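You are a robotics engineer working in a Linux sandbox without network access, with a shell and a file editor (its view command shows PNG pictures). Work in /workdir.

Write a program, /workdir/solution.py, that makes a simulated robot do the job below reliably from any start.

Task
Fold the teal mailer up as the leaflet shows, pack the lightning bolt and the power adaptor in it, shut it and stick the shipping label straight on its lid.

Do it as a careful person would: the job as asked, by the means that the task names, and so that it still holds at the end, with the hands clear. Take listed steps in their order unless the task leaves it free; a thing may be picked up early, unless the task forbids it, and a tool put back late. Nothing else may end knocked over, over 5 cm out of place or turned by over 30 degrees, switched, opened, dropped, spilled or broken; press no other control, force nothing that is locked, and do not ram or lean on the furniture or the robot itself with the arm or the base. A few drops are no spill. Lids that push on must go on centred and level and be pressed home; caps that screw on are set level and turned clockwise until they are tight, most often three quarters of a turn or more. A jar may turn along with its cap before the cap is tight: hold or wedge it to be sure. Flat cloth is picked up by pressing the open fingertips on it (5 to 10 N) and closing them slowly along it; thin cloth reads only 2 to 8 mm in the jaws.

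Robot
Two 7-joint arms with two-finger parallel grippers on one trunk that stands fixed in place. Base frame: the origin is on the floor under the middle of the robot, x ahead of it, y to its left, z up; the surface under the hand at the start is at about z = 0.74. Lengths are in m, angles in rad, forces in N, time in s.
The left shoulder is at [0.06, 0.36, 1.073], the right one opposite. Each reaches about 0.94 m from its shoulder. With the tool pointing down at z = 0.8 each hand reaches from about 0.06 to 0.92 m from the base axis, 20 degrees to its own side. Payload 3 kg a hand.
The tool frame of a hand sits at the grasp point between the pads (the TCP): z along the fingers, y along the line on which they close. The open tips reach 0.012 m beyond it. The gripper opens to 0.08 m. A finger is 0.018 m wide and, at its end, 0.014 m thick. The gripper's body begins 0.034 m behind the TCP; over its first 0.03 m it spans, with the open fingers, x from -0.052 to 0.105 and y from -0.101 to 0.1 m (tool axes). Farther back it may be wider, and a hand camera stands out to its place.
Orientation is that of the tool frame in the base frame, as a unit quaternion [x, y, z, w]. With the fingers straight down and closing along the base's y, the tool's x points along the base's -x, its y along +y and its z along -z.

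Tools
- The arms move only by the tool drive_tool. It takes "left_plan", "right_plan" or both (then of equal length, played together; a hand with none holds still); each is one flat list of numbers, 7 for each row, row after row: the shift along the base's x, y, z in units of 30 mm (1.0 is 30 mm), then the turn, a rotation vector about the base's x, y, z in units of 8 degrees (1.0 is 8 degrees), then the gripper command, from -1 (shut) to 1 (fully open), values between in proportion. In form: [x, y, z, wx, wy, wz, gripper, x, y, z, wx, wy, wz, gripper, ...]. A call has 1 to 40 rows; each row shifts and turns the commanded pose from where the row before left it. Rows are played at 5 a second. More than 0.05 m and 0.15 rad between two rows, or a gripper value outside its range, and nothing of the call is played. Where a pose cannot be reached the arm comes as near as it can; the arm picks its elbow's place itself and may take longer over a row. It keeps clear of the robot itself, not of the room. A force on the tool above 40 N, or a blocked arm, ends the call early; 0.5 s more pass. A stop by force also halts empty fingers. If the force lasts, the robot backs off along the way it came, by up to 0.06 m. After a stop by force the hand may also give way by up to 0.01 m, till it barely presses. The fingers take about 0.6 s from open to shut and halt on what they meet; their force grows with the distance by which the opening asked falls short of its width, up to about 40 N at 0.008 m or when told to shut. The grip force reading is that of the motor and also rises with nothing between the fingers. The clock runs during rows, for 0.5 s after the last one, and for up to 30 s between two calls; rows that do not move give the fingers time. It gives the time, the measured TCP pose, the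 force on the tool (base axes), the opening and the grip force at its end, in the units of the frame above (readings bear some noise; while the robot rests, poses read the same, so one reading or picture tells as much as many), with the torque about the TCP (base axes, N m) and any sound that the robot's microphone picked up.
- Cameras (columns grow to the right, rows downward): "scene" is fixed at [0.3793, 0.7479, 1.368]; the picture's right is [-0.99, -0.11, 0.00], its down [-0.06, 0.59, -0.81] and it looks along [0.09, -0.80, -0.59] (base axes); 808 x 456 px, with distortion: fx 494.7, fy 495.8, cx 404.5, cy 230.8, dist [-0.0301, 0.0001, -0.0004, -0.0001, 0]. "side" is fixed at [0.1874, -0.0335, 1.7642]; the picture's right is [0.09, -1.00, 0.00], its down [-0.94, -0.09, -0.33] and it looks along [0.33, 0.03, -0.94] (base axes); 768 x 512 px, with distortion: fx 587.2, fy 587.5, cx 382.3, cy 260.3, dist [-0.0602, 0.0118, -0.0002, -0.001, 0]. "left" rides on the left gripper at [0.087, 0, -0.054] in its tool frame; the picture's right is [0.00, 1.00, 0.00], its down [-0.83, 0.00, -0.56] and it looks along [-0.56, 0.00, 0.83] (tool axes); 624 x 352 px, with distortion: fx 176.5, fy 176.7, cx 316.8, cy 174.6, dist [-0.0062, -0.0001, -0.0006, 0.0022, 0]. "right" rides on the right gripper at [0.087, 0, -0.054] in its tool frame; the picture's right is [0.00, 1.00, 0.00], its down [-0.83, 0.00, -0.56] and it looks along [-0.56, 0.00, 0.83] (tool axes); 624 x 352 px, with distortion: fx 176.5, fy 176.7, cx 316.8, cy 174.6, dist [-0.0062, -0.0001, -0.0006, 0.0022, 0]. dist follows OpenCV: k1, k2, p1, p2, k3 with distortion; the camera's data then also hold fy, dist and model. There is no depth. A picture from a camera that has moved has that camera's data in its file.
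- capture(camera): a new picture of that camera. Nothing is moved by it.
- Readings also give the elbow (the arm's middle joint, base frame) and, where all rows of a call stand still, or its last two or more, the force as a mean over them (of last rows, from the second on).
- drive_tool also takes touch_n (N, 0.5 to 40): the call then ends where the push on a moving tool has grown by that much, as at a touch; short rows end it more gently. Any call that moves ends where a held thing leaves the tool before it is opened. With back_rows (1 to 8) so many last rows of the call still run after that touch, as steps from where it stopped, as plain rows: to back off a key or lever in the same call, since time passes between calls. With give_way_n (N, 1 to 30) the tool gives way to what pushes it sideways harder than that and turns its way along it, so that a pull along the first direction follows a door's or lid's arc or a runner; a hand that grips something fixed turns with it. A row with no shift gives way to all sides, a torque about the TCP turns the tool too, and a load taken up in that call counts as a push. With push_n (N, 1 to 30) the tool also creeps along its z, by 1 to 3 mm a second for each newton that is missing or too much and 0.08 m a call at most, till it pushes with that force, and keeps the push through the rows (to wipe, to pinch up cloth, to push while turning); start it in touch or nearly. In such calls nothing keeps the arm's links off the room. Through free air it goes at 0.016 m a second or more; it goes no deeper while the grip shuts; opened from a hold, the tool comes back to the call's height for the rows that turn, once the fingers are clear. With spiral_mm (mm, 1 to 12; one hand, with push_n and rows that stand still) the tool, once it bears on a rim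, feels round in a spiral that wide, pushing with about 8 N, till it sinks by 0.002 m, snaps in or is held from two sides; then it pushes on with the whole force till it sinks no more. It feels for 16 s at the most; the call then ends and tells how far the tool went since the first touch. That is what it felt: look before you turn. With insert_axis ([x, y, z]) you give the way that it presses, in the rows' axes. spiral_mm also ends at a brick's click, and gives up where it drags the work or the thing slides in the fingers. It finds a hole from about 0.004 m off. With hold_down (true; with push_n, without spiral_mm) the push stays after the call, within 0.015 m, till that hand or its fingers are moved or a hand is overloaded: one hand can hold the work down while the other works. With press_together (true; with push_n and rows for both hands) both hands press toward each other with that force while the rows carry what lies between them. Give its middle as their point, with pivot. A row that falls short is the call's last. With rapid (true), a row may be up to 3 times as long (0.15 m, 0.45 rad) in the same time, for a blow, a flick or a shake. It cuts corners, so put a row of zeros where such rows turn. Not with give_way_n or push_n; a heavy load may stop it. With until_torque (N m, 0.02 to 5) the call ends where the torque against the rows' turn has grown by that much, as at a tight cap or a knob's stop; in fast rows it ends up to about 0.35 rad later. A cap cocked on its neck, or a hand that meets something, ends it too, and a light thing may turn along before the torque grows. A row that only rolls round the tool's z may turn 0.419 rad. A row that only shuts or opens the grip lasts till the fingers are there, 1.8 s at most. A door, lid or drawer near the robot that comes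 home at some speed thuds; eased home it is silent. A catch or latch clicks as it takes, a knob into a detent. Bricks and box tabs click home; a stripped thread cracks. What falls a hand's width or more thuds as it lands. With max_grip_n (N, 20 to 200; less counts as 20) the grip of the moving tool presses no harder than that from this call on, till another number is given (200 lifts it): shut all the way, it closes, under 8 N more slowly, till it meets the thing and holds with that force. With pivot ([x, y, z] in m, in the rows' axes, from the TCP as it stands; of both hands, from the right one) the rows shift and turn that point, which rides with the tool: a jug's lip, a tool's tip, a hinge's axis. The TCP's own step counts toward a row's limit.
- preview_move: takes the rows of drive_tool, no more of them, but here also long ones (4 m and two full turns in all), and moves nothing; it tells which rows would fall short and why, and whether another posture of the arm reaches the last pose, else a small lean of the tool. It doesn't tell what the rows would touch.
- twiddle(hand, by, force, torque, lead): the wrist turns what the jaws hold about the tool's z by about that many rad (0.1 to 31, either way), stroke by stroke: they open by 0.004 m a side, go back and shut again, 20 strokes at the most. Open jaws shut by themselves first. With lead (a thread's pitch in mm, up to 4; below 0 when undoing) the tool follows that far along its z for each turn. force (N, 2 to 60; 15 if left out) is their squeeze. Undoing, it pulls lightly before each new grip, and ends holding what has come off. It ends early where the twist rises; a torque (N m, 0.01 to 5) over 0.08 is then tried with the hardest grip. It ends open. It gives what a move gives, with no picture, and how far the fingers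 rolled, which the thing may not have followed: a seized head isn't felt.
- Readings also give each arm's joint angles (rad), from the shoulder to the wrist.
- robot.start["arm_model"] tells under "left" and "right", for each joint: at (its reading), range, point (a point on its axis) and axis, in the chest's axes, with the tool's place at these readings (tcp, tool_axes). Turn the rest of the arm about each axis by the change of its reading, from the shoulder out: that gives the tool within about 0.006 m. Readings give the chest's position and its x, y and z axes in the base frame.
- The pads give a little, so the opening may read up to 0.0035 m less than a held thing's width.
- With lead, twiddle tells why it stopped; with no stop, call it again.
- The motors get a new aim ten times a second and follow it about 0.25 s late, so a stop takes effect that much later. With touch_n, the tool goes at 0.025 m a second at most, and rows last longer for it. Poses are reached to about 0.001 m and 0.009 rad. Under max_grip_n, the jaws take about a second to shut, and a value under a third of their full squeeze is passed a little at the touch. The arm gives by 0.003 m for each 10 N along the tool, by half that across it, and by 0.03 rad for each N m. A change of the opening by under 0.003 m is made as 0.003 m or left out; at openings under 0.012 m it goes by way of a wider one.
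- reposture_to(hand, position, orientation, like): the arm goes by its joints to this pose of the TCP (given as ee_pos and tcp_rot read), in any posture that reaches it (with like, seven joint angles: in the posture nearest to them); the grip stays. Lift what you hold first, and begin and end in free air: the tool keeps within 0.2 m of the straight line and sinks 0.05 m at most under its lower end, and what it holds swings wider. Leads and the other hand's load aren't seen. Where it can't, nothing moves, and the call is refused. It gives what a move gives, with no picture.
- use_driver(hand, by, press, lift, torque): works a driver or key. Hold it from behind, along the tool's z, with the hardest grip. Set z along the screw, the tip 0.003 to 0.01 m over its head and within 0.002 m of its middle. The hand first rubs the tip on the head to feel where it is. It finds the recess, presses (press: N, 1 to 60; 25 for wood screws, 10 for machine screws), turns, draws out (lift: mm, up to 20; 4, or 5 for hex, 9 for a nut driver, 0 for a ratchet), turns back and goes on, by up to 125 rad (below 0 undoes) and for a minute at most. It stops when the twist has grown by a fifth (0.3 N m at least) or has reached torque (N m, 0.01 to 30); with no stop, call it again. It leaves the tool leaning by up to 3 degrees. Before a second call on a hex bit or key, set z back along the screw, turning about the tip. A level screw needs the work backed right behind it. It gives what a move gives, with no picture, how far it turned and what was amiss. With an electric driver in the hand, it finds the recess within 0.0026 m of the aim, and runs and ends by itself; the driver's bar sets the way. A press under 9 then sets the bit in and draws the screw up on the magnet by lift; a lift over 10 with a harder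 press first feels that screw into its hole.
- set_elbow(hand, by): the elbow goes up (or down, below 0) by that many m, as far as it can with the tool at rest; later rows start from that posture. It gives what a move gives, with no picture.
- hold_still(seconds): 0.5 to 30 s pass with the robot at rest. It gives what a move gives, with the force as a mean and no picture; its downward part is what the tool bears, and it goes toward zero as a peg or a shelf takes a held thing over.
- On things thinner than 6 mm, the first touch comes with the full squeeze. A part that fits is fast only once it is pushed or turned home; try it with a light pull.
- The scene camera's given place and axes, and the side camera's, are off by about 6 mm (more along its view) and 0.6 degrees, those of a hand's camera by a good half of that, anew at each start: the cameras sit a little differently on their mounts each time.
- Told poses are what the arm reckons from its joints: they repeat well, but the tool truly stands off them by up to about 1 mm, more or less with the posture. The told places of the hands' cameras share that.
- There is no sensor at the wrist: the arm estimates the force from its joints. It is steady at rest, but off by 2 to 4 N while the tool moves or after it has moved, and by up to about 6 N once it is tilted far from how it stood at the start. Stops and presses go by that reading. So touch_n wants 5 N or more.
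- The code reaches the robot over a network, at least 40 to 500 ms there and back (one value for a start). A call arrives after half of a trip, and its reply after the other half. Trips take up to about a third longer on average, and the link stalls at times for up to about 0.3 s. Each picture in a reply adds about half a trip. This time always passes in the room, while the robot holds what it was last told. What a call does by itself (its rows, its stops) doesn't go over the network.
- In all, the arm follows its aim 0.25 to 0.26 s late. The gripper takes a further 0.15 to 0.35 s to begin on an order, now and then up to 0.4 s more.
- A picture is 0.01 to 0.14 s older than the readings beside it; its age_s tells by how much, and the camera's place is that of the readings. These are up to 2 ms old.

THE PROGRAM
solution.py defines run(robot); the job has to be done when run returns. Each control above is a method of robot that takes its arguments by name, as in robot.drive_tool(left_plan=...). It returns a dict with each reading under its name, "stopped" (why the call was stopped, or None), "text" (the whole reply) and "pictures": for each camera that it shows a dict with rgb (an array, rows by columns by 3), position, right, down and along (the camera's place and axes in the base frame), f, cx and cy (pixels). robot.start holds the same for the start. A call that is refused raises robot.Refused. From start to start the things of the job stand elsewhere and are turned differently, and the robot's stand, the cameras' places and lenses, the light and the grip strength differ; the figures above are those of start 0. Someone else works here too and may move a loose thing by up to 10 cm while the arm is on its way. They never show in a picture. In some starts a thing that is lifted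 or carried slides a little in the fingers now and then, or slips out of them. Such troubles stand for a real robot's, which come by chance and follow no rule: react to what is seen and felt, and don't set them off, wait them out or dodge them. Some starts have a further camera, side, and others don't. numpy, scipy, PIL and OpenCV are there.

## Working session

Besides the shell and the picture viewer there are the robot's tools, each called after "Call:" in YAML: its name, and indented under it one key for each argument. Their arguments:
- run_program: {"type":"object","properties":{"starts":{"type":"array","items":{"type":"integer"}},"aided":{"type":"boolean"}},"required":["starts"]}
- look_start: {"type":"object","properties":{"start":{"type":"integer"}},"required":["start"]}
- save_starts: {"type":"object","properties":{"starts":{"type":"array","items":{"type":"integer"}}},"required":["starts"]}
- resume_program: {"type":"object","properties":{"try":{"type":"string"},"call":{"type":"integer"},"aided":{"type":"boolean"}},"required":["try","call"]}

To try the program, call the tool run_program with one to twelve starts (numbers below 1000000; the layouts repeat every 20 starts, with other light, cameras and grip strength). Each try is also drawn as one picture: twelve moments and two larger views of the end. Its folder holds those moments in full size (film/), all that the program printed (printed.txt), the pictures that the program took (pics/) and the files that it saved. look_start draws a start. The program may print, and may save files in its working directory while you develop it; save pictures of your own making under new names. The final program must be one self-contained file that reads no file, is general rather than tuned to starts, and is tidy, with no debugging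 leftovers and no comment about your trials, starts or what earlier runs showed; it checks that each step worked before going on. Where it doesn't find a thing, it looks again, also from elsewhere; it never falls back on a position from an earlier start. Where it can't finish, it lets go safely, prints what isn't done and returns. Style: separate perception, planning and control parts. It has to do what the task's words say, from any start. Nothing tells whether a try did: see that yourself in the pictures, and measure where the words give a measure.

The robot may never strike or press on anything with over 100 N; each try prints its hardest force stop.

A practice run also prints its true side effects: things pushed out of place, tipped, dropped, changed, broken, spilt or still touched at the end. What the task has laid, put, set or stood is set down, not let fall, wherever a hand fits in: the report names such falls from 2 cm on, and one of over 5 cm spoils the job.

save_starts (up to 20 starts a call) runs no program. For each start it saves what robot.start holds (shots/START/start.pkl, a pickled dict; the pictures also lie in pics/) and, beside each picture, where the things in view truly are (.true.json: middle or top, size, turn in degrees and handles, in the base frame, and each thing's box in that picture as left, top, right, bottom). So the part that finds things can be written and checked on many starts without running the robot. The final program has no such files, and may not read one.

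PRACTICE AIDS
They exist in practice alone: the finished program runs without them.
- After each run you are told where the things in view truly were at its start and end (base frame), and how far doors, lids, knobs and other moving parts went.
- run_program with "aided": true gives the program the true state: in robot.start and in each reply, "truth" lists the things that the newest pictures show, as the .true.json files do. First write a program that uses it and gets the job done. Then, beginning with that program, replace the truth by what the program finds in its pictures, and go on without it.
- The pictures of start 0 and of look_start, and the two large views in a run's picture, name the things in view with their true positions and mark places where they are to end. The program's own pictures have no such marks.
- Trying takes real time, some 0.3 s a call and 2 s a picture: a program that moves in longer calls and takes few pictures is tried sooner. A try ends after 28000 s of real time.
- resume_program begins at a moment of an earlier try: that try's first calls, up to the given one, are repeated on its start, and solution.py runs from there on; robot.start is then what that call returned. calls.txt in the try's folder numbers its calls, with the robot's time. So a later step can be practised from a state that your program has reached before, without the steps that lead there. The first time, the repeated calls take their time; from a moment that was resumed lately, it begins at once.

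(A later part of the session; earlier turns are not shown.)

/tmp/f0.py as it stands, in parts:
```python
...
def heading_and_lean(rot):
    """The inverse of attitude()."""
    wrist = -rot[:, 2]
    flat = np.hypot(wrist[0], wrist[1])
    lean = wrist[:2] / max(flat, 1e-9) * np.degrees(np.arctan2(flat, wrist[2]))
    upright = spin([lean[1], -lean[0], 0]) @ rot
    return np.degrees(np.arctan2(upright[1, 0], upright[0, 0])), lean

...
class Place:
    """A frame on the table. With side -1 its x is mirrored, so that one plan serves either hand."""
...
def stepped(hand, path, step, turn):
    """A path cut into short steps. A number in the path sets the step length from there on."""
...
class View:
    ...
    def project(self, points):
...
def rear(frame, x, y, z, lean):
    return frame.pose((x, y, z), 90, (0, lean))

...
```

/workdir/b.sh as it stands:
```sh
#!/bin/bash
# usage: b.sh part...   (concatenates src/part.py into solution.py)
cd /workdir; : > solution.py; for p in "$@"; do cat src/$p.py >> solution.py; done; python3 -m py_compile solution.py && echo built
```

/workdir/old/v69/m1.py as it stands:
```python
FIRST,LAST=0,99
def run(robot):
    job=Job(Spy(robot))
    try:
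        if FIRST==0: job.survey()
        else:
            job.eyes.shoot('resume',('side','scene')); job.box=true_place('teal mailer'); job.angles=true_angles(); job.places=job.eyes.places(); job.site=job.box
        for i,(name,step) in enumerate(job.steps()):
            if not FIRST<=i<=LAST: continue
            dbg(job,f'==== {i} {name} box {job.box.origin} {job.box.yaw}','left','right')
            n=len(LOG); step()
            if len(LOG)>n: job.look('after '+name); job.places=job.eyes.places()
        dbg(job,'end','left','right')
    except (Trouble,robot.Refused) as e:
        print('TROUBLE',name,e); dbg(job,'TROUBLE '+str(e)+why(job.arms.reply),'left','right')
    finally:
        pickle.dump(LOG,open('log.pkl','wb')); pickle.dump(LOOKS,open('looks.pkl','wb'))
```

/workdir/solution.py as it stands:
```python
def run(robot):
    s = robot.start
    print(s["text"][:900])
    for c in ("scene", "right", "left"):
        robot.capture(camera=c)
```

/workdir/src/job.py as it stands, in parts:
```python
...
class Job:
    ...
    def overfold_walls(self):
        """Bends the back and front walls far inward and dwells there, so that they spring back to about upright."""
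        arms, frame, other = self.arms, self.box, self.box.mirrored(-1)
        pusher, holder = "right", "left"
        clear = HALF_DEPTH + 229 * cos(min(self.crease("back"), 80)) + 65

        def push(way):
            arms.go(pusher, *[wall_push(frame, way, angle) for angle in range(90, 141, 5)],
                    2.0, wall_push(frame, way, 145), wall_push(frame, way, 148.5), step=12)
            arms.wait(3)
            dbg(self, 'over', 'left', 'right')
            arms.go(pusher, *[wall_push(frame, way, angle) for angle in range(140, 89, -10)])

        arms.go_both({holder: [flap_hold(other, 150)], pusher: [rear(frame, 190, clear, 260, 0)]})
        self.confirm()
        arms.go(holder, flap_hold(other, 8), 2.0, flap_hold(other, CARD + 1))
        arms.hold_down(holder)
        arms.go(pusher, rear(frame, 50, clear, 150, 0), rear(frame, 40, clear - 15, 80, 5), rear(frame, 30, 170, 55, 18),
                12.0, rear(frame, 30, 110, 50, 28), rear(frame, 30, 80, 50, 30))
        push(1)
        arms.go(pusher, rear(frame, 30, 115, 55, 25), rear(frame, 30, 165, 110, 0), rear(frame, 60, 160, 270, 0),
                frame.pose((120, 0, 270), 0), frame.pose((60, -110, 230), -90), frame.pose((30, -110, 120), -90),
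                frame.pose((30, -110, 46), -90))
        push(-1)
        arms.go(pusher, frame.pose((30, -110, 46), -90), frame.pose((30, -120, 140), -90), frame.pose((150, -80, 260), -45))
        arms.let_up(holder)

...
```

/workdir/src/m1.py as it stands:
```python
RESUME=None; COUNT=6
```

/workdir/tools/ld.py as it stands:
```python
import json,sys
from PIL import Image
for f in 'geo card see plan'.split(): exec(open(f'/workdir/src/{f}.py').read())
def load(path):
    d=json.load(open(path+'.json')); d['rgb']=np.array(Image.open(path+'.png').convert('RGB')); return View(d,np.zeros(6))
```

Call:
resume_program:
  try: "099_start306"
  call: 108

```text
start 306: the program ran to its end; ended at 199 s after 3 calls; force stops 1, the hardest at 40 N; side effects: order box left inner is still touched; picture: runs/101_start306/film.png
truly, at the start (base frame, m): teal mailer middle [0.457, -0.013, 0.741], turned -78.0 degrees; lightning bolt middle [0.744, 0.174, 0.748], turned 7.0 degrees; teal mailer inside top [0.461, -0.012, 0.743], turned -78.0 degrees; power adaptor middle [0.574, 0.371, 0.751], turned 39.0 degrees; shipping label middle [0.643, -0.276, 0.815], turned -94.0 degrees; label feeder middle [0.681, -0.279, 0.777], turned -94.0 degrees; teal mailer right back ear middle [0.565, -0.109, 0.741], turned to 0.0 degrees (shut 90.0, open 0.0); teal mailer right inner wall middle [0.495, -0.203, 0.741], turned to 0.0 degrees (shut 90.0, open 0.0); teal mailer right wall top middle [0.489, -0.17, 0.741], turned to 0.0 degrees (shut 90.0, open 0.0); teal mailer right outer wall middle [0.482, -0.136, 0.741], turned to -0.0 degrees (shut 90.0, open 0.0); teal mailer right lid wing middle [0.649, -0.081, 0.741], turned to 0.0 degrees (shut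 90.0, open 0.0); teal mailer left lid wing middle [0.607, 0.125, 0.741], turned to 0.0 degrees (shut 90.0, open 0.0); teal mailer left back ear middle [0.518, 0.117, 0.741], turned to 0.0 degrees (shut 90.0, open 0.0); teal mailer left inner wall middle [0.418, 0.177, 0.741], turned to 0.0 degrees (shut 90.0, open 0.0); teal mailer left wall top middle [0.425, 0.143, 0.741], turned to 0.0 degrees (shut 90.0, open 0.0); teal mailer back wall middle [0.543, 0.004, 0.741], turned to -0.0 degrees (shut 90.0, open 0.0)
truly, at the end (base frame, m): teal mailer middle [0.479, 0.011, 0.742], turned -90.0 degrees; lightning bolt middle [0.744, 0.174, 0.748], turned 7.0 degrees; teal mailer inside top [0.483, 0.011, 0.743], turned -90.0 degrees; power adaptor middle [0.659, 0.32, 0.751], turned -89.0 degrees; shipping label middle [0.643, -0.276, 0.815], turned -94.0 degrees; teal mailer left inner wall middle [0.478, 0.205, 0.741], turned to 0.2 degrees (shut 90.0, open 0.0); teal mailer left wall top middle [0.478, 0.171, 0.742], turned to -0.3 degrees (shut 90.0, open 0.0); teal mailer left outer wall middle [0.479, 0.136, 0.742], turned to 0.0 degrees (shut 90.0, open 0.0); teal mailer lid middle [0.598, 0.012, 0.841], turned to 3.3 degrees (shut 90.0, open 0.0); teal mailer tuck flap middle [0.641, 0.012, 0.912], turned to -0.2 degrees (shut 90.0, open 0.0); teal mailer right lid wing middle [0.599, -0.093, 0.842], turned to -0.0 degrees (shut 90.0, open 0.0); teal mailer left front ear middle [0.408, 0.126, 0.768], turned to 0.0 degrees (shut 90.0, open 0.0); teal mailer left back ear middle [0.552, 0.127, 0.767], turned to 0.0 degrees (shut 90.0, open 0.0); teal mailer back wall middle [0.553, 0.012, 0.768], turned to 56.2 degrees (shut 90.0, open 0.0); teal mailer right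 back ear middle [0.553, -0.103, 0.767], turned to 0.0 degrees (shut 90.0, open 0.0); teal mailer left lid wing middle [0.598, 0.117, 0.841], turned to -0.5 degrees (shut 90.0, open 0.0)
truly, parts that move: teal mailer right back ear turns from 90 (shut) to 0 (open) degrees: 0 at the start, 0 to 0 on the way, 0 at the end; teal mailer right inner wall turns from 90 (shut) to 0 (open) degrees: 0 at the start, 0 to 0 on the way, -0 at the end; teal mailer right wall top turns from 90 (shut) to 0 (open) degrees: 0 at the start, 0 to 0 on the way, -0 at the end; teal mailer right outer wall turns from 90 (shut) to 0 (open) degrees: -0 at the start, -0 to 0.3 on the way, 0.2 at the end; teal mailer right lid wing turns from 90 (shut) to 0 (open) degrees: 0 at the start, 0 to 0 on the way, -0 at the end; teal mailer left lid wing turns from 90 (shut) to 0 (open) degrees: 0 at the start, -0.9 to 0 on the way, -0.5 at the end; teal mailer left back ear turns from 90 (shut) to 0 (open) degrees: 0 at the start, 0 to 0 on the way, 0 at the end; teal mailer left inner wall turns from 90 (shut) to 0 (open) degrees: 0 at the start, 0 to 0.2 on the way, 0.2 at the end
clock: 197.8
left_ee_pos: [0.4776, 0.2133, 0.7554]
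left_tcp_rot: [0.705, 0.71, -0.001, 0.0]
left_contact_force: [-0.2, -0.1, 0.1]
left_moment: [-0.15, -0.03, -0.28]
left_grip_width: 0.0795
left_grip_force: 0.2
left_joint angles: [-1.075, 1.239, 1.196, 2.402, -1.611, 1.077, -0.291]
left_elbow: [0.2739, 0.5951, 1.147]
right_ee_pos: [0.6767, -0.0206, 0.8176]
right_tcp_rot: [0.995, 0.003, -0.104, -0.003]
right_contact_force: [0.3, 3.5, -1.6]
right_moment: [-0.38, 0.06, -0.12]
right_grip_width: 0.0096
right_grip_force: 1.5
right_joint angles: [-0.248, 1.468, 1.34, 1.243, -1.222, 1.504, -2.204]
right_elbow: [0.386, -0.3601, 1.0871]
right joints allow a turn about the tool's z of: [4.363, -1.396]
chest position: [0.0004, 0.0002, 1.073]
chest axes: [[1.0, 0.0, -0.0001], [0.0, 1.0, -0.0001], [0.0001, 0.0001, 1.0]]
stops so far: 1, the hardest at 40 N
stopped in row 9 (right hand): the force on th
```

```bash
cd /workdir && ./b.sh geo card see plan ctl job dev m1; ls runs/101_start306/pics/*.png | tail -4; python3 - <<'E'
from PIL import Image
import glob
ps=sorted(glob.glob('/workdir/runs/101_start306/pics/*.png'))[-3:]
S=Image.new('RGB',(1500,720)); x=0
for p in ps:
    im=Image.open(p); 
    if 'scene' in p: S.paste(im,(0,0))
    elif 'right' in p: S.paste(im,(860,0))
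    else: S.paste(im,(860,360))
S.save('/workdir/view/a.png')
E
python3 - <<'E'
import json,glob
for n in range(20):
    for f in glob.glob(f'/workdir/shots/{n}/pics/*.true.json'):
        t=[t for t in json.load(open(f))['things'] if 'leaflet' in t['name']]
        if t: print(n,t[0])
E
```

```text
built
runs/101_start306/pics/135_scene.png
runs/101_start306/pics/136_right.png
runs/101_start306/pics/137_left.png
10 {'name': 'mailer leaflet', 'centre': [0.776, -0.063, 0.873], 'size': [0.42, 0.193, 0.265], 'yaw': -89.0, 'tilt': 0, 'foot_top_z': [0.74, 1.005], 'box': [83, -6, 310, 181]}
10 {'name': 'mailer leaflet', 'centre': [0.776, -0.063, 0.873], 'size': [0.42, 0.193, 0.265], 'yaw': -89.0, 'tilt': 0, 'foot_top_z': [0.74, 1.005], 'box': [516, 101, 767, 382]}
10 {'name': 'mailer leaflet', 'centre': [0.776, -0.063, 0.873], 'size': [0.42, 0.193, 0.265], 'yaw': -89.0, 'tilt': 0, 'foot_top_z': [0.74, 1.005], 'box': [217, 150, 475, 311]}
10 {'name': 'mailer leaflet', 'centre': [0.776, -0.063, 0.873], 'size': [0.42, 0.193, 0.265], 'yaw': -89.0, 'tilt': 0, 'foot_top_z': [0.74, 1.005], 'box': [-6, 200, 262, 352]}
```

View /workdir/runs/101_start306/film.png

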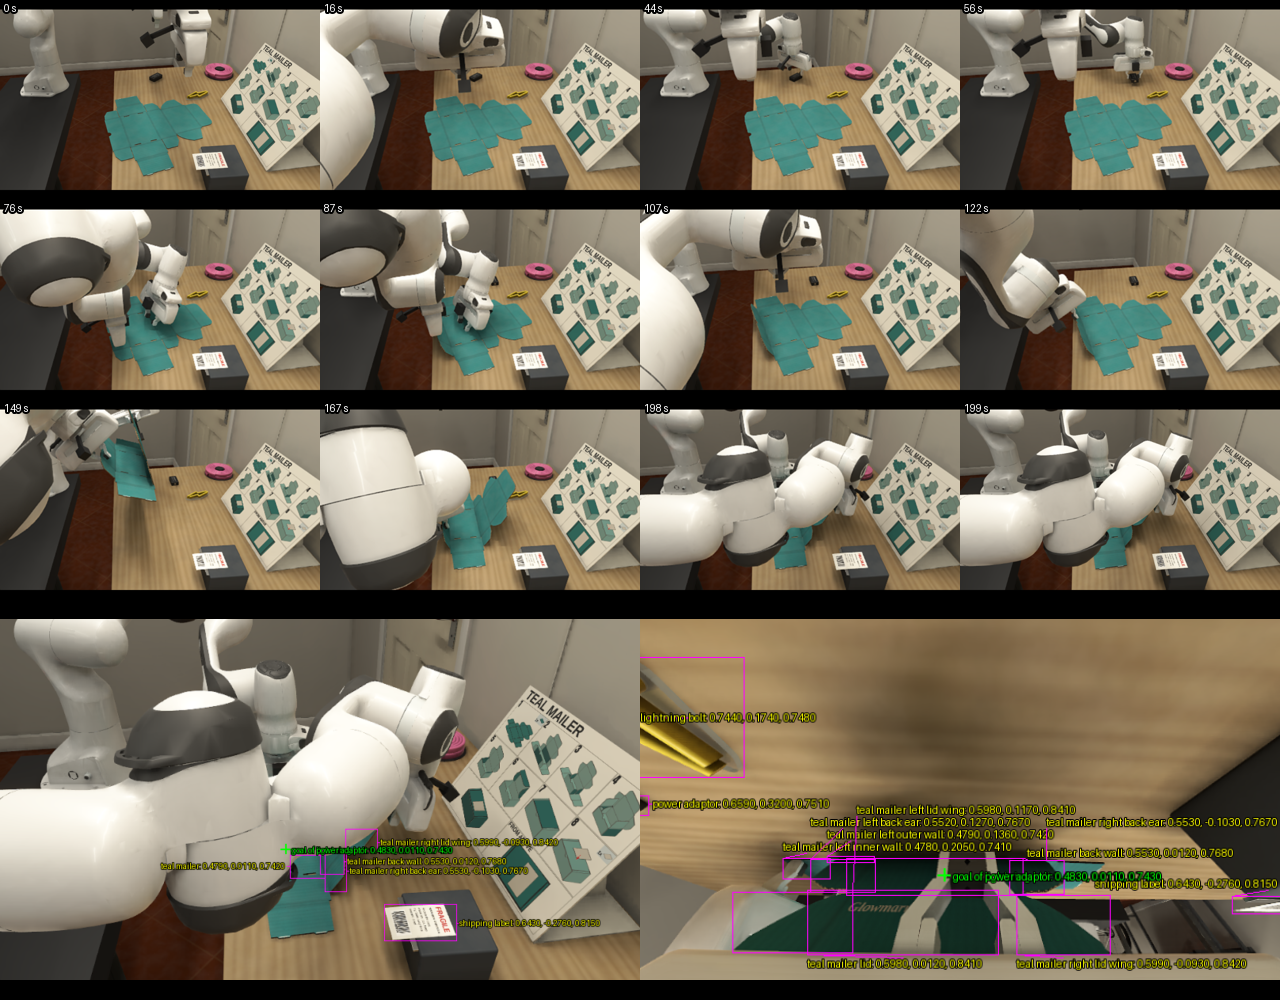

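View /workdir/view/a.png

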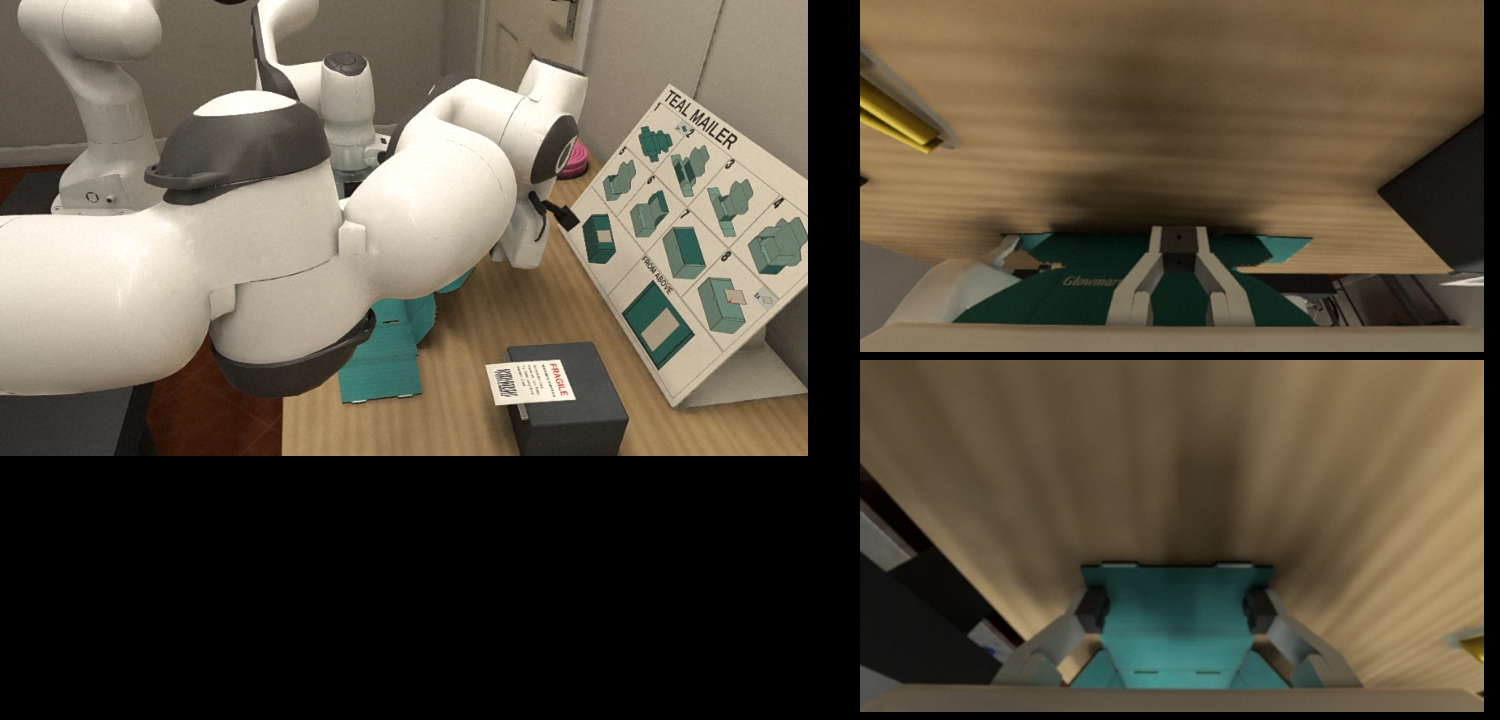

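```bash
cd /workdir && sed -n 1,135p src/plan.py; ls -d runs/*start10 runs/*start310 runs/*start210 | tail; cat tools/arm.py | head -40
```

```text
# ======================================================================================
# Planning: the poses of each step, in the frame of the thing that is worked on.
# A frame's side names the hand on its +x side.
# ======================================================================================

CARRY = 260.0     # how high the sheet's floor hangs while its back crease is begun
SLOPE = -16.0     # how that floor slopes
HANGING = 34.0    # the front crease's angle under the sheet's weight
HELD = 85.0       # the front wall's angle in the hand that holds the box by it
STANDING = 89.0   # the back wall's angle once the sides hold it
NAIL = np.array([-HALF_FINGER, 0, TIP])   # the edge of the shut fingertips, away from the camera

# Rectangles (x0, x1, y0, y1) that the card and the hands need, lower than the goods are tall or than the feeder is.
SHEET = [(-227, 227, -58, 58), (-141, 141, -120, 120), (-135, 135, 120, 222), (-78, 78, 222, 285)]
FRONT_LOW = [(-95, 95, -200, -110)]
FRONT_TALL = [(-75, 130, -170, -90), (5, 50, -245, -90), (-65, 105, -205, -90)]
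FLAPS = [(-230, 230, -85, 60), (-150, 150, -160, 200)]
LEFT_LOW = [(-345, 230, -125, 135)]
RIGHT_LOW = [(-200, 345, -125, 135)]
RIGHT_TALL = [(-400, 400, -40, 20), (-330, 330, -125, 120), (-275, 275, -200, 220)]
BOX_TALL = [(-140, 140, -120, 120)]
INSIDE = [(-75, 75, -48, 48)]

Sites = namedtuple("Sites", "laying left right home")


def watch(side, over, out=185.0, height=330.0, lean=22.0):
    """Beside a point on the table, with the camera looking down and across."""
    return Place((*over[:2], TABLE), -90, side).pose((out, 0, height), 0, (lean, 0), 0, tip=(0, 0, 0))


def lookout(side, number=0):
    """High over the table, with the camera looking down and ahead."""
    x, y = ((390, 230), (520, 400), (580, 160))[number]
    return Pose(np.array([x, -side * y, TABLE + 350]), attitude(180), 0.0)


def stopover(side):
    """In free air and far from the arm's limits."""
    return Pose(np.array([560.0, -side * 330.0, TABLE + 350]), attitude(MIDDLE_HEADING[HAND[side]]), 0.0)


def aside(side, of):
    return Pose(np.array([420.0, of[1] - side * 480.0, TABLE + 340]), attitude(-side * 90), 0.0)


# ---- room to work

def grid(place, rectangles, pitch=15.0):
    """Points that cover rectangles of a frame."""
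    def span(low, high):
        return np.linspace(low, high, 2 + int((high - low) / pitch))

    return place.point([(x, y, 0) for x0, x1, y0, y1 in rectangles for x in span(x0, x1) for y in span(y0, y1)])


def outskirts(item, margin):
    x, y = np.array(item.size) / 2 + margin
    return -x, x, -y, y


def footprint(item, place, margin=0.0):
    return grid(place, [outskirts(item, margin)], 10.0)


def gap(points, zones):
    """The least distance from points to zones, each a frame and its rectangles."""
    return min(np.hypot(x - np.clip(x, x0, x1), y - np.clip(y, y0, y1)).min()
               for place, rectangles in zones for x, y in [place.local(points)[:, :2].T] for x0, x1, y0, y1 in rectangles)


def choose_sites(edge, label):
    """Where to work on the mailer: square to the robot, on the table, and just clear of the feeder."""
    def clear(x, rectangles):
        places = [Place((x, 10 + y, TABLE), -90) for y in sorted(range(-250, 290, 10), key=abs)]
        return max(places, key=lambda place: min(gap(feeder, [(place, rectangles)]), 12))

    feeder, x = grid(label, FEEDER), max(475, edge + 75)
    return Sites(clear(min(x, edge + 215), FLAPS), clear(x, FLAPS), clear(x, RIGHT_TALL), clear(x, BOX_TALL))


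def room_for_front(sheet, label, edge):
    """The nearest place for the flat sheet at which a hand has room to get at its front edge."""
    def rearmost(place):
        return grid(place, SHEET, 60)[:, 0].max()

    feeder = grid(label, FEEDER)
    for shift in sorted(((x, y, 0) for x in range(-60, 41, 10) for y in range(-200, 201, 10)), key=np.linalg.norm):
        place = Place(sheet.origin + shift, sheet.yaw)
        on_table = place.origin[0] >= min(sheet.origin[0], edge + 200) and rearmost(place) <= max(edge + 465, rearmost(sheet))
        if on_table and gap(feeder, [(place, FRONT_TALL + SHEET * any(shift))]) > 8:
            return place
    return sheet


def busy_zones(sites, sheet):
    """Where the goods must not lie."""
    return [(sheet, FRONT_LOW + SHEET), (sites.laying, FLAPS), (sites.left, LEFT_LOW), (sites.right, RIGHT_LOW)]


def waiting_places(item, zones, box):
    """Places for an item outside the zones, each with the points that have to be bare table; the roomiest and nearest first."""
    spots = sorted(((x, y, TABLE) for x in range(340, 800, 20) for y in range(100, 600, 20)),
                   key=lambda spot: np.linalg.norm(spot - box.point((-300, 170, 0))))
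    places = [Place(spot, yaw) for spot in spots if gap(np.array([spot]), zones) > 25 for yaw in (0, -45, -90, 45)]
    for margin in (30, 20, 11):
        yield from ((place, footprint(item, place, margin)) for place in places if gap(footprint(item, place), zones) > margin - 5)


# ---- the front and back walls

def sheet_hold(frame, z, pull=0.0):
    """One open finger on the sheet's floor."""
    lean = toward(100, 24)
    return frame.pose((0, 24 - pull, z), 100, lean, 40, corner(100, lean, -UP))


def edge_push(frame, y, z):
    """The shut fingertips against the front wall's free edge."""
    return frame.pose((28, y, z), -90, tip=NAIL)


def behind_front(frame, edge, angle):
    """The shut fingertips behind the front wall, whose free edge lay at y = `edge` and which now stands at `angle`.

    At low angles they rise faster than that edge does, or it would jam against them."""
    back = np.interp(angle, (50, 100), (0, 15))
    below = np.interp(angle, (20, 55, 90), (16, 7, 10))
    slope = max(angle, 90 - back)
    y = edge + WALL * (1 - cos(angle)) + below * cos(slope) - MID * sin(angle)
    return frame.pose((28, y, MID + WALL * sin(angle) - below * sin(slope)), -90, (0, -back), tip=NAIL)


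def wall_pinch(frame, grasp, angle, width, radius=48.0):
runs/002_start10
runs/068_start10
runs/069_start10
runs/073_start10
runs/074_start10
runs/080_start10
runs/086_start210
runs/097_start210
runs/098_start310
import sys,pickle,glob,numpy as np
from scipy.spatial.distance import cdist
def spheres(Rh,q,hand,width=0):
    pos,rot,P,A=Rh.forward(q); S=[]; N=[]
    w=P[4]; fore=A[4]*np.sign(A[4]@(P[3]-w)); j6=A[5]*(-1 if hand=='left' else 1)*SGN[hand]
    def add(n,c,r): S.append([*c,r]); N.append(n)
    for t in(-55,0,55): add('elbow',P[3]+t*A[3],60)
    for t in(.2,.4,.6,.8,1): add('upper',P[0]+(P[2]-P[0])*t,62)
    for d,o,r in((370,0,58),(320,0,58),(270,0,58),(220,15,58),(170,50,48),(120,75,42),(60,85,42),(0,85,46)): add('fore',w+fore*d+j6*o,r)
    z=rot[:,2]; f=P[6]; top=f-107*z
    for t in(-15,25): add('l6',w+j6*t,48)
    add('l6',(w+top)/2,48)
    for d in(-10,25,60,90): add('l7',top+d*z,45)
    for y in(-80,-40,0,40,80):
        add('palm',pos+rot@(0,y,-55),22); add('palm',pos+rot@(0,y*.95,-80),30)
    for c,r in(((92,0,-65),24),((55,0,-76),14),((-38,0,-62),20)): add('cam',pos+rot@c,r)
    for s in(-1,1):
        add('fing',pos+rot@(0,s*(width/2+7),3),10); add('fing',pos+rot@(0,s*(width/2+12),-20),14)
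    return np.array(S),N
SGN={'left':1,'right':1}
def apart(R,ql,qr,wl=0,wr=0):
    a,na=spheres(R['left'],ql,'left',wl); b,nb=spheres(R['right'],qr,'right',wr)
    D=cdist(a[:,:3],b[:,:3])-a[:,3:]-b[:,3]; i,j=np.unravel_index(D.argmin(),D.shape); return D[i,j],na[i]+'-'+nb[j]
if __name__=='__main__':
    for f in('geo','card','plan'): exec(open(f'/workdir/src/{f}.py').read())
    np.set_printoptions(precision=2,suppress=True,linewidth=200)
    st=pickle.load(open('/workdir/shots/16/start.pkl','rb')); R={h:Reach(st,h) for h in SIDE}
    print({h:R[h].axes[5] for h in R})
    for d in sorted(glob.glob('/workdir/runs/06[3-9]*')):
        try: L=pickle.load(open(d+'/log.pkl','rb'))
        except Exception: continue
        out=[]
        for i,(n,k,r) in enumerate(L):
            if 'left_ee_pos' not in r: continue
            g,nm=apart(R,np.array(r['left_joint angles']),np.array(r['right_joint angles']),r['left_grip_width']*1000,r['right_grip_width']*1000)
            ref='other arm' in r.get('text','')
            if ref or g<42: out.append(f"{i}{'!' if ref else ''}:{g:.0f}{nm}")
        print(d[-11:],*out[:14])
```

View /workdir/runs/098_start310/film.png

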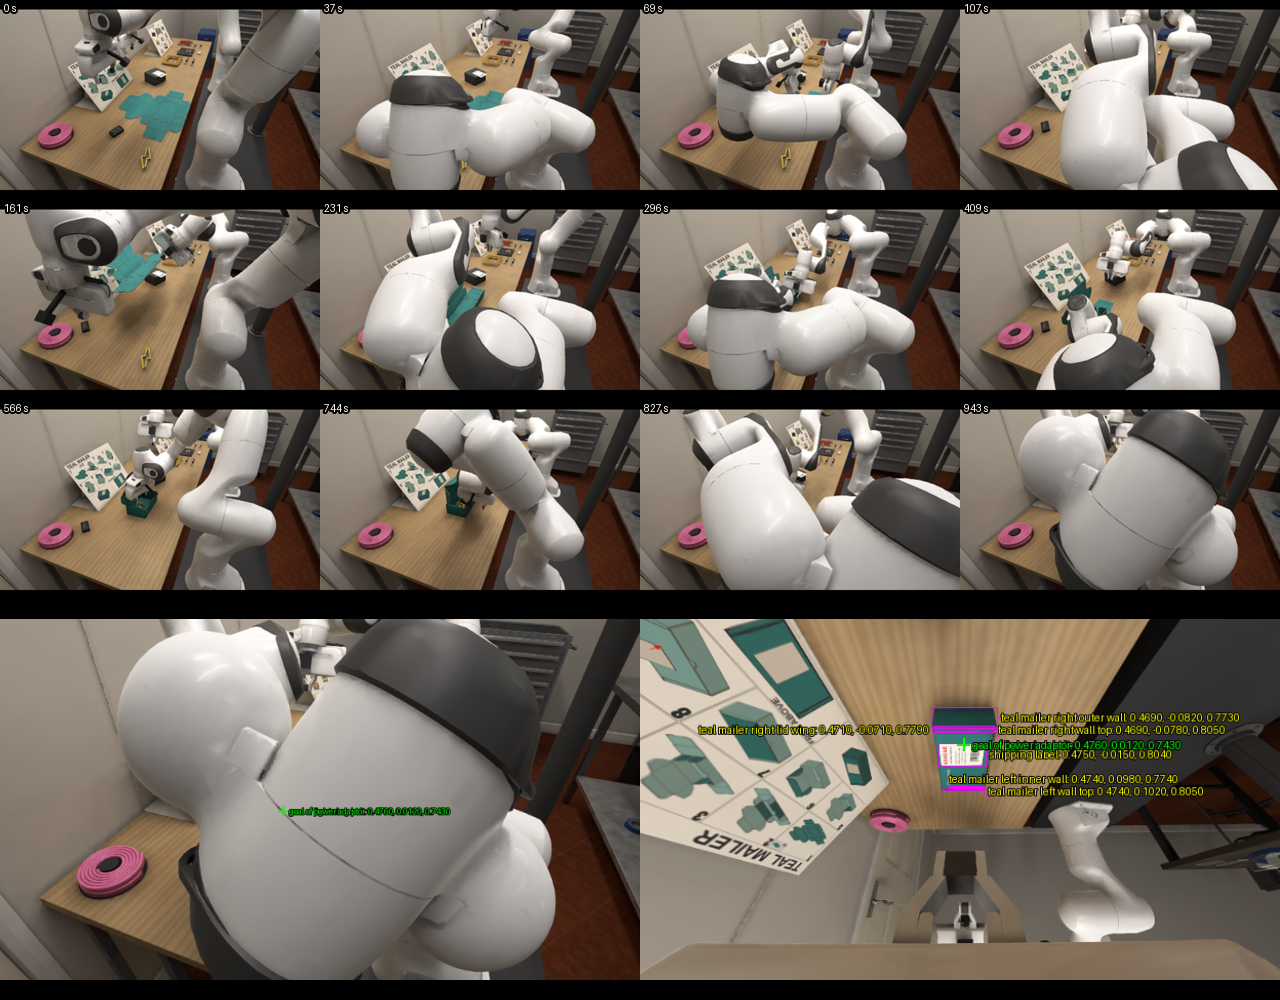

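```bash
cd /workdir && for r in 080_start10 085_start17 080_start7 074_start7 100_start306 080_start13; do grep -h " edge " runs/$r/dbg.txt 2>/dev/null| cut -c1-170 | sed "s/^/$r /"; done; python3 - <<'E'
for f in 'geo card plan'.split(): exec(open(f'/workdir/src/{f}.py').read())
np.set_printoptions(precision=0,suppress=True)
B=Place((0,0,0),0)
def rep(keys):
    P=[rear(B,*k) for k in keys]; path=stepped('right',P,10,3)
    for p in path:
        tip=p.pos+p.rot@(0,0,TIP)
        cam=p.pos+p.rot@(92,0,-65); 
        # how far back the leaflet's foot must be for the camera to clear its sloping face
        foot=cam[1]+24/cos(27)-cam[2]*np.tan(np.radians(27))
        end=np.array([30,HALF_DEPTH+63*cos(56)+166*cos(59.5),63*sin(56)+166*sin(59.5)])
        l=(end-p.pos)@p.rot
        print(tip[1:],round(heading_and_lean(p.rot)[1][1]),'foot',round(foot),'flap end in tool',l[[0,2]])
clear=HALF_DEPTH+229*cos(58)+65
rep([(50,clear,150,0),(40,clear-15,80,5),(30,170,55,18),(30,110,50,28)])
E
```

```text
080_start10 19 #16 edge 226.0 sites [array([441.,  20.]), array([475.,  20.]), array([475., 190.]), array([475.,  10.])]:
085_start17 18 #15 edge 256.0 sites [array([471., 100.]), array([475., 100.]), array([475., 260.]), array([475.,  10.])]:
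100_start306 19 #15 edge 352.8428093645485 496.98996655518397 sites [array([475.,  10.]), array([475.,  10.]), array([475., 100.]), array([475.,  10.])]:
080_start13 20 #16 edge 228.0 sites [array([443.,  10.]), array([475.,  10.]), array([475., 100.]), array([475.,  10.])]:
[243. 150.] 0 foot 246 flap end in tool [-67. -33.]
[241. 141.] 1 foot 250 flap end in tool [-66. -41.]
[239. 132.] 1 foot 254 flap end in tool [-64. -49.]
[237. 124.] 2 foot 258 flap end in tool [-64. -57.]
[235. 115.] 2 foot 262 flap end in tool [-63. -65.]
[233. 106.] 3 foot 265 flap end in tool [-62. -74.]
[231.  97.] 4 foot 269 flap end in tool [-62. -82.]
[230.  89.] 4 foot 273 flap end in tool [-62. -90.]
[228.  80.] 5 foot 277 flap end in tool [-62. -98.]
[219.  76.] 7 foot 275 flap end in tool [ -58. -101.]
[211.  73.] 9 foot 272 flap end in tool [ -54. -103.]
[203.  69.] 11 foot 269 flap end in tool [ -50. -107.]
[195.  66.] 12 foot 266 flap end in tool [ -46. -110.]
[186.  62.] 14 foot 263 flap end in tool [ -43. -114.]
[178.  59.] 16 foot 260 flap end in tool [ -40. -118.]
[170.  55.] 18 foot 257 flap end in tool [ -38. -123.]
[160.  54.] 20 foot 251 flap end in tool [ -33. -126.]
[150.  53.] 21 foot 244 flap end in tool [ -28. -129.]
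[140.  52.] 23 foot 237 flap end in tool [ -23. -133.]
[130.  52.] 25 foot 230 flap end in tool [ -18. -137.]
[120.  51.] 26 foot 223 flap end in tool [ -14. -142.]
[110.  50.] 28 foot 216 flap end in tool [ -10. -147.]
```

```bash
cd /workdir && python3 - <<'E'
import pickle,glob
for d in sorted(glob.glob('runs/07[3-9]*/fits.pkl')+glob.glob('runs/08*/fits.pkl')+glob.glob('runs/100*/fits.pkl')):
    F,S,M=pickle.load(open(d,'rb')); seen=[]
    for n,name,thing,s,T in F:
        t=T.get('mailer leaflet')
        if t and (not seen or seen[-1][1:]!=(t['centre'],t['yaw'])): seen.append((n,t['centre'],t['yaw']))
    if seen: print(d[5:-9],seen)
E
```

```text
073_start0 [(24, [0.887, -0.007, 0.873], -90.0)]
073_start10 [(5, [0.776, -0.063, 0.873], -89.0)]
073_start17 [(39, [0.826, 0.093, 0.873], -87.0)]
073_start5 [(80, [0.973, 0.106, 0.873], -93.0)]
073_start9 [(57, [0.877, 0.038, 0.873], -91.0)]
074_start0 [(24, [0.887, -0.007, 0.873], -90.0)]
074_start10 [(5, [0.776, -0.063, 0.873], -89.0)]
074_start13 [(25, [0.772, -0.038, 0.873], -88.0)]
074_start17 [(39, [0.826, 0.093, 0.873], -87.0)]
074_start5 [(39, [0.973, 0.106, 0.873], -93.0)]
074_start9 [(42, [0.877, 0.038, 0.873], -91.0)]
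079_start1 [(39, [0.874, 0.081, 0.873], -92.0)]
079_start2 [(60, [0.829, -0.05, 0.873], -90.0)]
079_start6 [(398, [0.935, -0.078, 0.873], -91.0)]
079_start8 [(24, [0.874, 0.072, 0.873], -92.0)]
080_start0 [(24, [0.887, -0.007, 0.873], -90.0)]
080_start10 [(5, [0.776, -0.063, 0.873], -89.0)]
080_start12 [(24, [0.979, 0.0, 0.873], -90.0)]
080_start13 [(25, [0.772, -0.038, 0.873], -88.0), (148, [0.8, -0.035, 0.873], -90.0)]
080_start14 [(48, [0.826, -0.072, 0.873], -90.0)]
080_start15 [(403, [0.954, -0.145, 0.873], -87.0)]
080_start16 [(39, [0.862, 0.035, 0.873], -84.0)]
080_start18 [(243, [0.965, 0.021, 0.873], -89.0)]
080_start19 [(67, [0.929, 0.0, 0.873], -90.0)]
080_start5 [(61, [0.973, 0.106, 0.873], -93.0)]
085_start109 [(42, [0.877, 0.038, 0.873], -91.0)]
085_start12 [(28, [0.979, 0.0, 0.873], -90.0)]
085_start13 [(25, [0.772, -0.038, 0.873], -88.0)]
085_start17 [(60, [0.826, 0.093, 0.873], -87.0)]
100_start316 [(39, [0.862, 0.035, 0.873], -84.0)]
```

```bash
cd /workdir && python3 - <<'E'
for f in 'geo card plan'.split(): exec(open(f'/workdir/src/{f}.py').read())
np.set_printoptions(precision=0,suppress=True)
B=Place((0,0,0),0)
def rep(keys):
    P=[rear(B,*k) for k in keys]; path=stepped('right',P,12,3)
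    for p in path:
        tip=p.pos+p.rot@(0,0,TIP)
        cam=p.pos+p.rot@(92,0,-65); 
        foot=cam[1]+24/cos(27)-cam[2]*np.tan(np.radians(27))
        end=np.array([30,HALF_DEPTH+63*cos(56)+166*cos(59.5),63*sin(56)+166*sin(59.5)])
        l=(end-p.pos)@p.rot
        print(tip[1:],round(heading_and_lean(p.rot)[1][1]),'foot',round(foot),'flap end in tool',l[[0,2]])
clear=HALF_DEPTH+229*cos(58)+65
rep([(50,clear,150,0),(40,clear-15,80,5),(30,clear-38,48,10),(30,170,46,18),(30,110,50,28)])
E
```

```text
[243. 150.] 0 foot 246 flap end in tool [-67. -33.]
[241. 140.] 1 foot 250 flap end in tool [-65. -42.]
[238. 130.] 1 foot 255 flap end in tool [-64. -51.]
[236. 120.] 2 foot 259 flap end in tool [-63. -61.]
[234. 110.] 3 foot 264 flap end in tool [-62. -70.]
[232. 100.] 4 foot 268 flap end in tool [-62. -79.]
[230.  90.] 4 foot 273 flap end in tool [-62. -89.]
[228.  80.] 5 foot 277 flap end in tool [-62. -98.]
[222.  72.] 6 foot 278 flap end in tool [ -59. -105.]
[216.  64.] 7 foot 279 flap end in tool [ -57. -113.]
[210.  56.] 9 foot 280 flap end in tool [ -55. -120.]
[205.  48.] 10 foot 281 flap end in tool [ -54. -128.]
[193.  47.] 13 foot 275 flap end in tool [ -49. -128.]
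[182.  47.] 15 foot 268 flap end in tool [ -45. -130.]
[170.  46.] 18 foot 262 flap end in tool [ -41. -132.]
[158.  47.] 20 foot 253 flap end in tool [ -34. -133.]
[146.  48.] 22 foot 244 flap end in tool [ -28. -136.]
[134.  48.] 24 foot 235 flap end in tool [ -22. -139.]
[122.  49.] 26 foot 226 flap end in tool [ -16. -143.]
[110.  50.] 28 foot 216 flap end in tool [ -10. -147.]
```

```bash
cd /workdir && python3 - <<'E'
exec(open('/workdir/tools/ld.py').read())
from PIL import ImageDraw
S=Image.new('RGB',(1600,620)); x=0
for n,c in ((10,'scene'),(13,'scene')):
    v=load(f'shots/{n}/pics/000_{c}'); im=Image.open(f'shots/{n}/pics/000_{c}.png').convert('RGB'); D=ImageDraw.Draw(im)
    for X in (660,680,700,720,740):
        p=v.project(np.array([[X,y,740.] for y in (-330,-100,100,260)])); D.line([tuple(q) for q in p],fill=(255,0,0) if X==700 else (0,0,255)); D.text(tuple(p[-1]),str(X))
    S.paste(im.crop((0,0,800,620)),(x,0)); x+=800
S.save('view/a.png')
E
```

```text
(no output)
```

View /workdir/view/a.png

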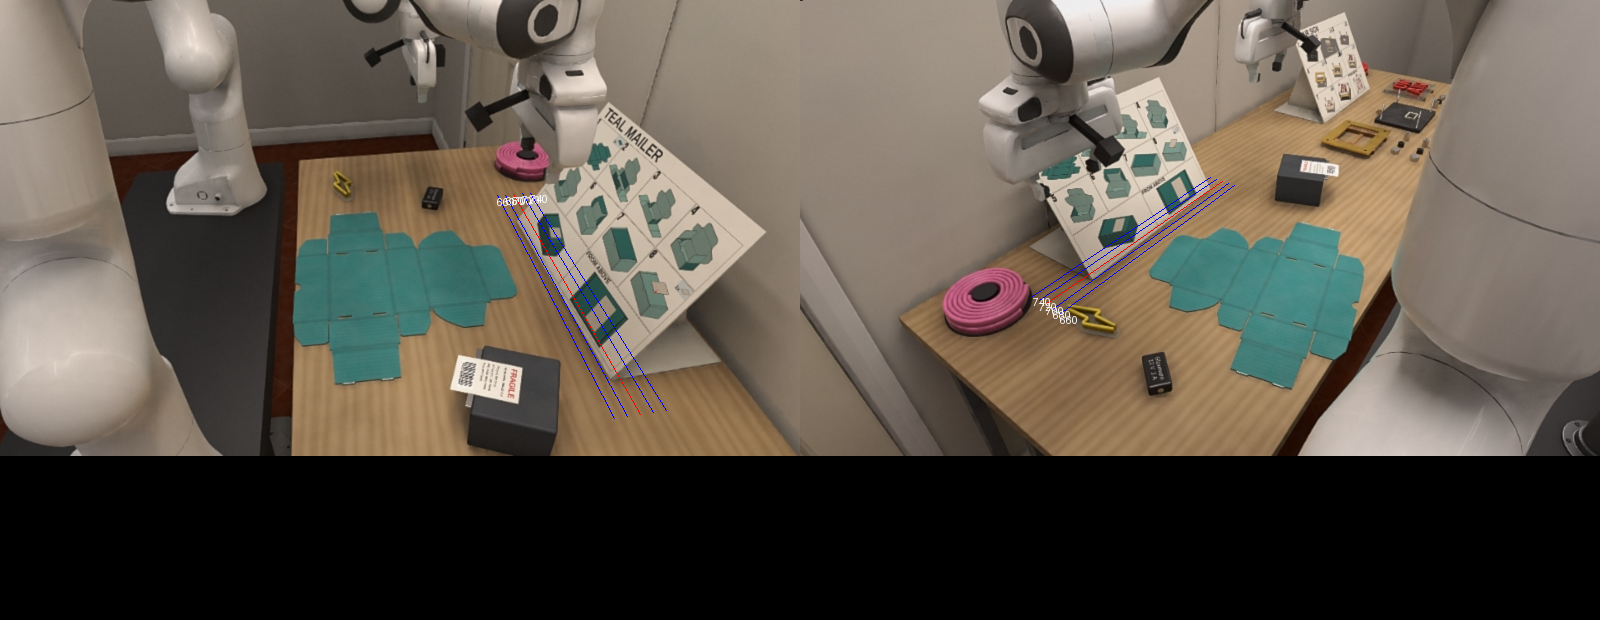

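```bash
cd /workdir && python3 - <<'E'
for f in 'geo card plan'.split(): exec(open(f'/workdir/src/{f}.py').read())
np.set_printoptions(precision=0,suppress=True)
B=Place((0,0,0),0)
def rep(keys):
    P=[rear(B,*k) for k in keys]; path=stepped('right',P,14,3)
    for p in path:
        tip=p.pos+p.rot@(0,0,TIP)
        cam=p.pos+p.rot@(92,0,-65); 
        foot=cam[1]+29-cam[2]*0.68
        end=np.array([30,HALF_DEPTH+63*cos(56)+166*cos(59.5),63*sin(56)+166*sin(59.5)])
        l=(end-p.pos)@p.rot
        print(tip[1:],round(heading_and_lean(p.rot)[1][1]),'foot',round(foot),'flap end in tool',l[[0,2]])
clear=HALF_DEPTH+229*cos(58)+65
rep([(50,clear,150,0),(40,clear-15,85,4),(30,clear-29,56,6),(30,170,50,16),(30,110,50,28)])
E
python3 - <<'E'
s=open('/workdir/src/job.py').read()
old='''        arms.go(pusher, rear(frame, 50, clear, 150, 0), rear(frame, 40, clear - 15, 80, 5), rear(frame, 30, 170, 55, 18),
                12.0, rear(frame, 30, 110, 50, 28), rear(frame, 30, 80, 50, 30))
'''
new='''        # The hand gets low before it meets the tuck flap, whose end would otherwise catch under the wrist.
        arms.go(pusher, rear(frame, 50, clear, 150, 0), rear(frame, 40, clear - 15, 85, 4),
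                10.0, rear(frame, 30, clear - 29, 56, 6), rear(frame, 30, 170, 50, 16),
                12.0, rear(frame, 30, 110, 50, 28), rear(frame, 30, 80, 50, 30))
'''
assert old in s; open('/workdir/src/job.py','w').write(s.replace(old,new))
E
sed -n 476,560p src/job.py
```

```text
[243. 150.] 0 foot 209 flap end in tool [-67. -33.]
[240. 137.] 1 foot 217 flap end in tool [-65. -45.]
[237. 124.] 2 foot 225 flap end in tool [-63. -57.]
[234. 111.] 2 foot 232 flap end in tool [-61. -70.]
[231.  98.] 3 foot 240 flap end in tool [-60. -82.]
[228.  85.] 4 foot 248 flap end in tool [-59. -94.]
[223.  75.] 5 foot 252 flap end in tool [ -57. -103.]
[218.  66.] 5 foot 255 flap end in tool [ -54. -113.]
[214.  56.] 6 foot 258 flap end in tool [ -52. -122.]
[203.  54.] 8 foot 254 flap end in tool [ -47. -123.]
[192.  53.] 11 foot 250 flap end in tool [ -43. -124.]
[181.  51.] 13 foot 246 flap end in tool [ -39. -126.]
[170.  50.] 16 foot 241 flap end in tool [ -34. -129.]
[158.  50.] 18 foot 235 flap end in tool [ -29. -131.]
[146.  50.] 21 foot 228 flap end in tool [ -24. -134.]
[134.  50.] 23 foot 220 flap end in tool [ -19. -138.]
[122.  50.] 26 foot 213 flap end in tool [ -14. -142.]
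[110.  50.] 28 foot 205 flap end in tool [ -10. -147.]
            if height == 40 and shift < 6:
                break
        arms.go(hand, over_item(item, place, 40, 70), 15.0, item_grasp(item, place, 30, 70), item_grasp(item, place, item.grip_z, 70))
        arms.grip(hand, 0)
        dbg(self, 'gripped', hand)
        if not self.holds(item):
            raise Trouble(f"the {item.name} is not between the jaws")

    @contextmanager
    def carrying(self, item, goal):
        """Picks an item up, and sets it back down if what follows goes wrong."""
        self.pick(item, goal)
        place = self.places[item.name]
        try:
            self.arms.go("left", 20.0, item_grasp(item, place, 30, 0), 45.0, over_item(item, place, 130, 0))
            yield
        except self.troubles:
            if self.holds(item) and self.arms.told["left"].width == 0:
                self.arms.move({"left": [raised(self.arms.told["left"], TABLE + 140)]})
                self.put_down(item, place)
            raise

    def release(self, item, place, height):
        """Lowers the held item until the fingertips are at a height or it stands, and lets go."""
        arms, hand = self.arms, "left"
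        arms.go(hand, item_grasp(item, place, height + 16, 0), step=12)
        arms.move({hand: [item_grasp(item, place, height, 0)]}, step=4, touch_n=7)
        dbg(self, 'low', hand)
        arms.grip(hand, item.width + 7)
        arms.go(hand, item_grasp(item, place, 30, item.width + 7), over_item(item, place, 80, item.width + 7), step=20)

    def put_down(self, item, place):
        self.arms.go("left", over_item(item, place, 130, 0), item_grasp(item, place, 30, 0))
        self.release(item, place, item.grip_z + 0.5)
        self.places[item.name] = place

    def slid(self, item, place):
        """How far the held item has slid from `place`, where it would be had it stayed put in the jaws."""
        fit = best_fit(SHAPES[item.name], [state_of(place)], {"x": 8.0, "y": 8.0, "z": 4.0, "yaw": 3.0}, self.eyes.views("left"))
        dbg(self, f'held {place_of(fit).origin - place.origin}', 'left', est=(item.name, fit))
        if not self.holds(item):
            raise Trouble(f"the {item.name} has slipped out")
        return place_of(fit).origin - place.origin if fit["support"] > GLIMPSED else np.zeros(3)

    def spot(self, item):
        return Place(self.box.point((*item.spot, 0)), self.box.yaw + item.turn)

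    def inside(self, place):
        return gap(place.origin[None], [(self.box, INSIDE)]) == 0

    def pack(self, item):
        arms, hand = self.arms, "left"

        def above(x, y, z, width=0):
            return shifted(item_grasp(item, self.spot(item), z, width), self.box.axes @ (x, y, 0))

        self.locate(item)
        if not self.inside(self.places[item.name]):
            self.stand_back()
            with self.carrying(item, self.spot(item)):
                arms.go(hand, above(-230, -70, 130))
                self.has_moved("right")
                arms.go(hand, above(0, -50, 130), 20.0, above(0, -25, 90), above(0, 0, 85))
                spot = self.spot(item)
                slid = self.slid(item, Place(spot.origin + (85 - item.grip_z) * UP, spot.yaw))
                goal = Place(spot.origin - (*slid[:2], 0), spot.yaw)
                arms.go(hand, item_grasp(item, goal, 80, 0))
                self.release(item, goal, 24.5)
            arms.go(hand, above(0, -25, 110, 70))
            fit = best_fit(SHAPES[item.name], [{**state_of(spot), "z": TABLE + CARD}], ON_TABLE, self.eyes.views(hand))
            dbg(self, 'packed', hand, est=(item.name, fit))
            arms.go(hand, above(0, -50, 130, 70), above(-230, -70, 130, 70))
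            if fit["support"] < 0.3 or not self.inside(place_of(fit)):
                raise Trouble(f"the {item.name} is not seen in the box")
        self.packed.add(item)

    # ---- shutting

    def hold_rim(self, frame):
        """Sets the hand opposite the frame's side just over the front wall's top edge."""
        holder = HAND[-frame.side]
        self.arms.go(holder, shifted(rim_press(frame, 100, 170), frame.axes @ (0, -20, 0)), rim_press(frame, 40))
        self.confirm()
        self.arms.go(holder, rim_press(frame, 4), step=10)
```

```bash
cd /workdir && echo 'RESUME=None; COUNT=99' > src/m1.py && ./b.sh geo card see plan ctl job dev m1
```

```text
built
```

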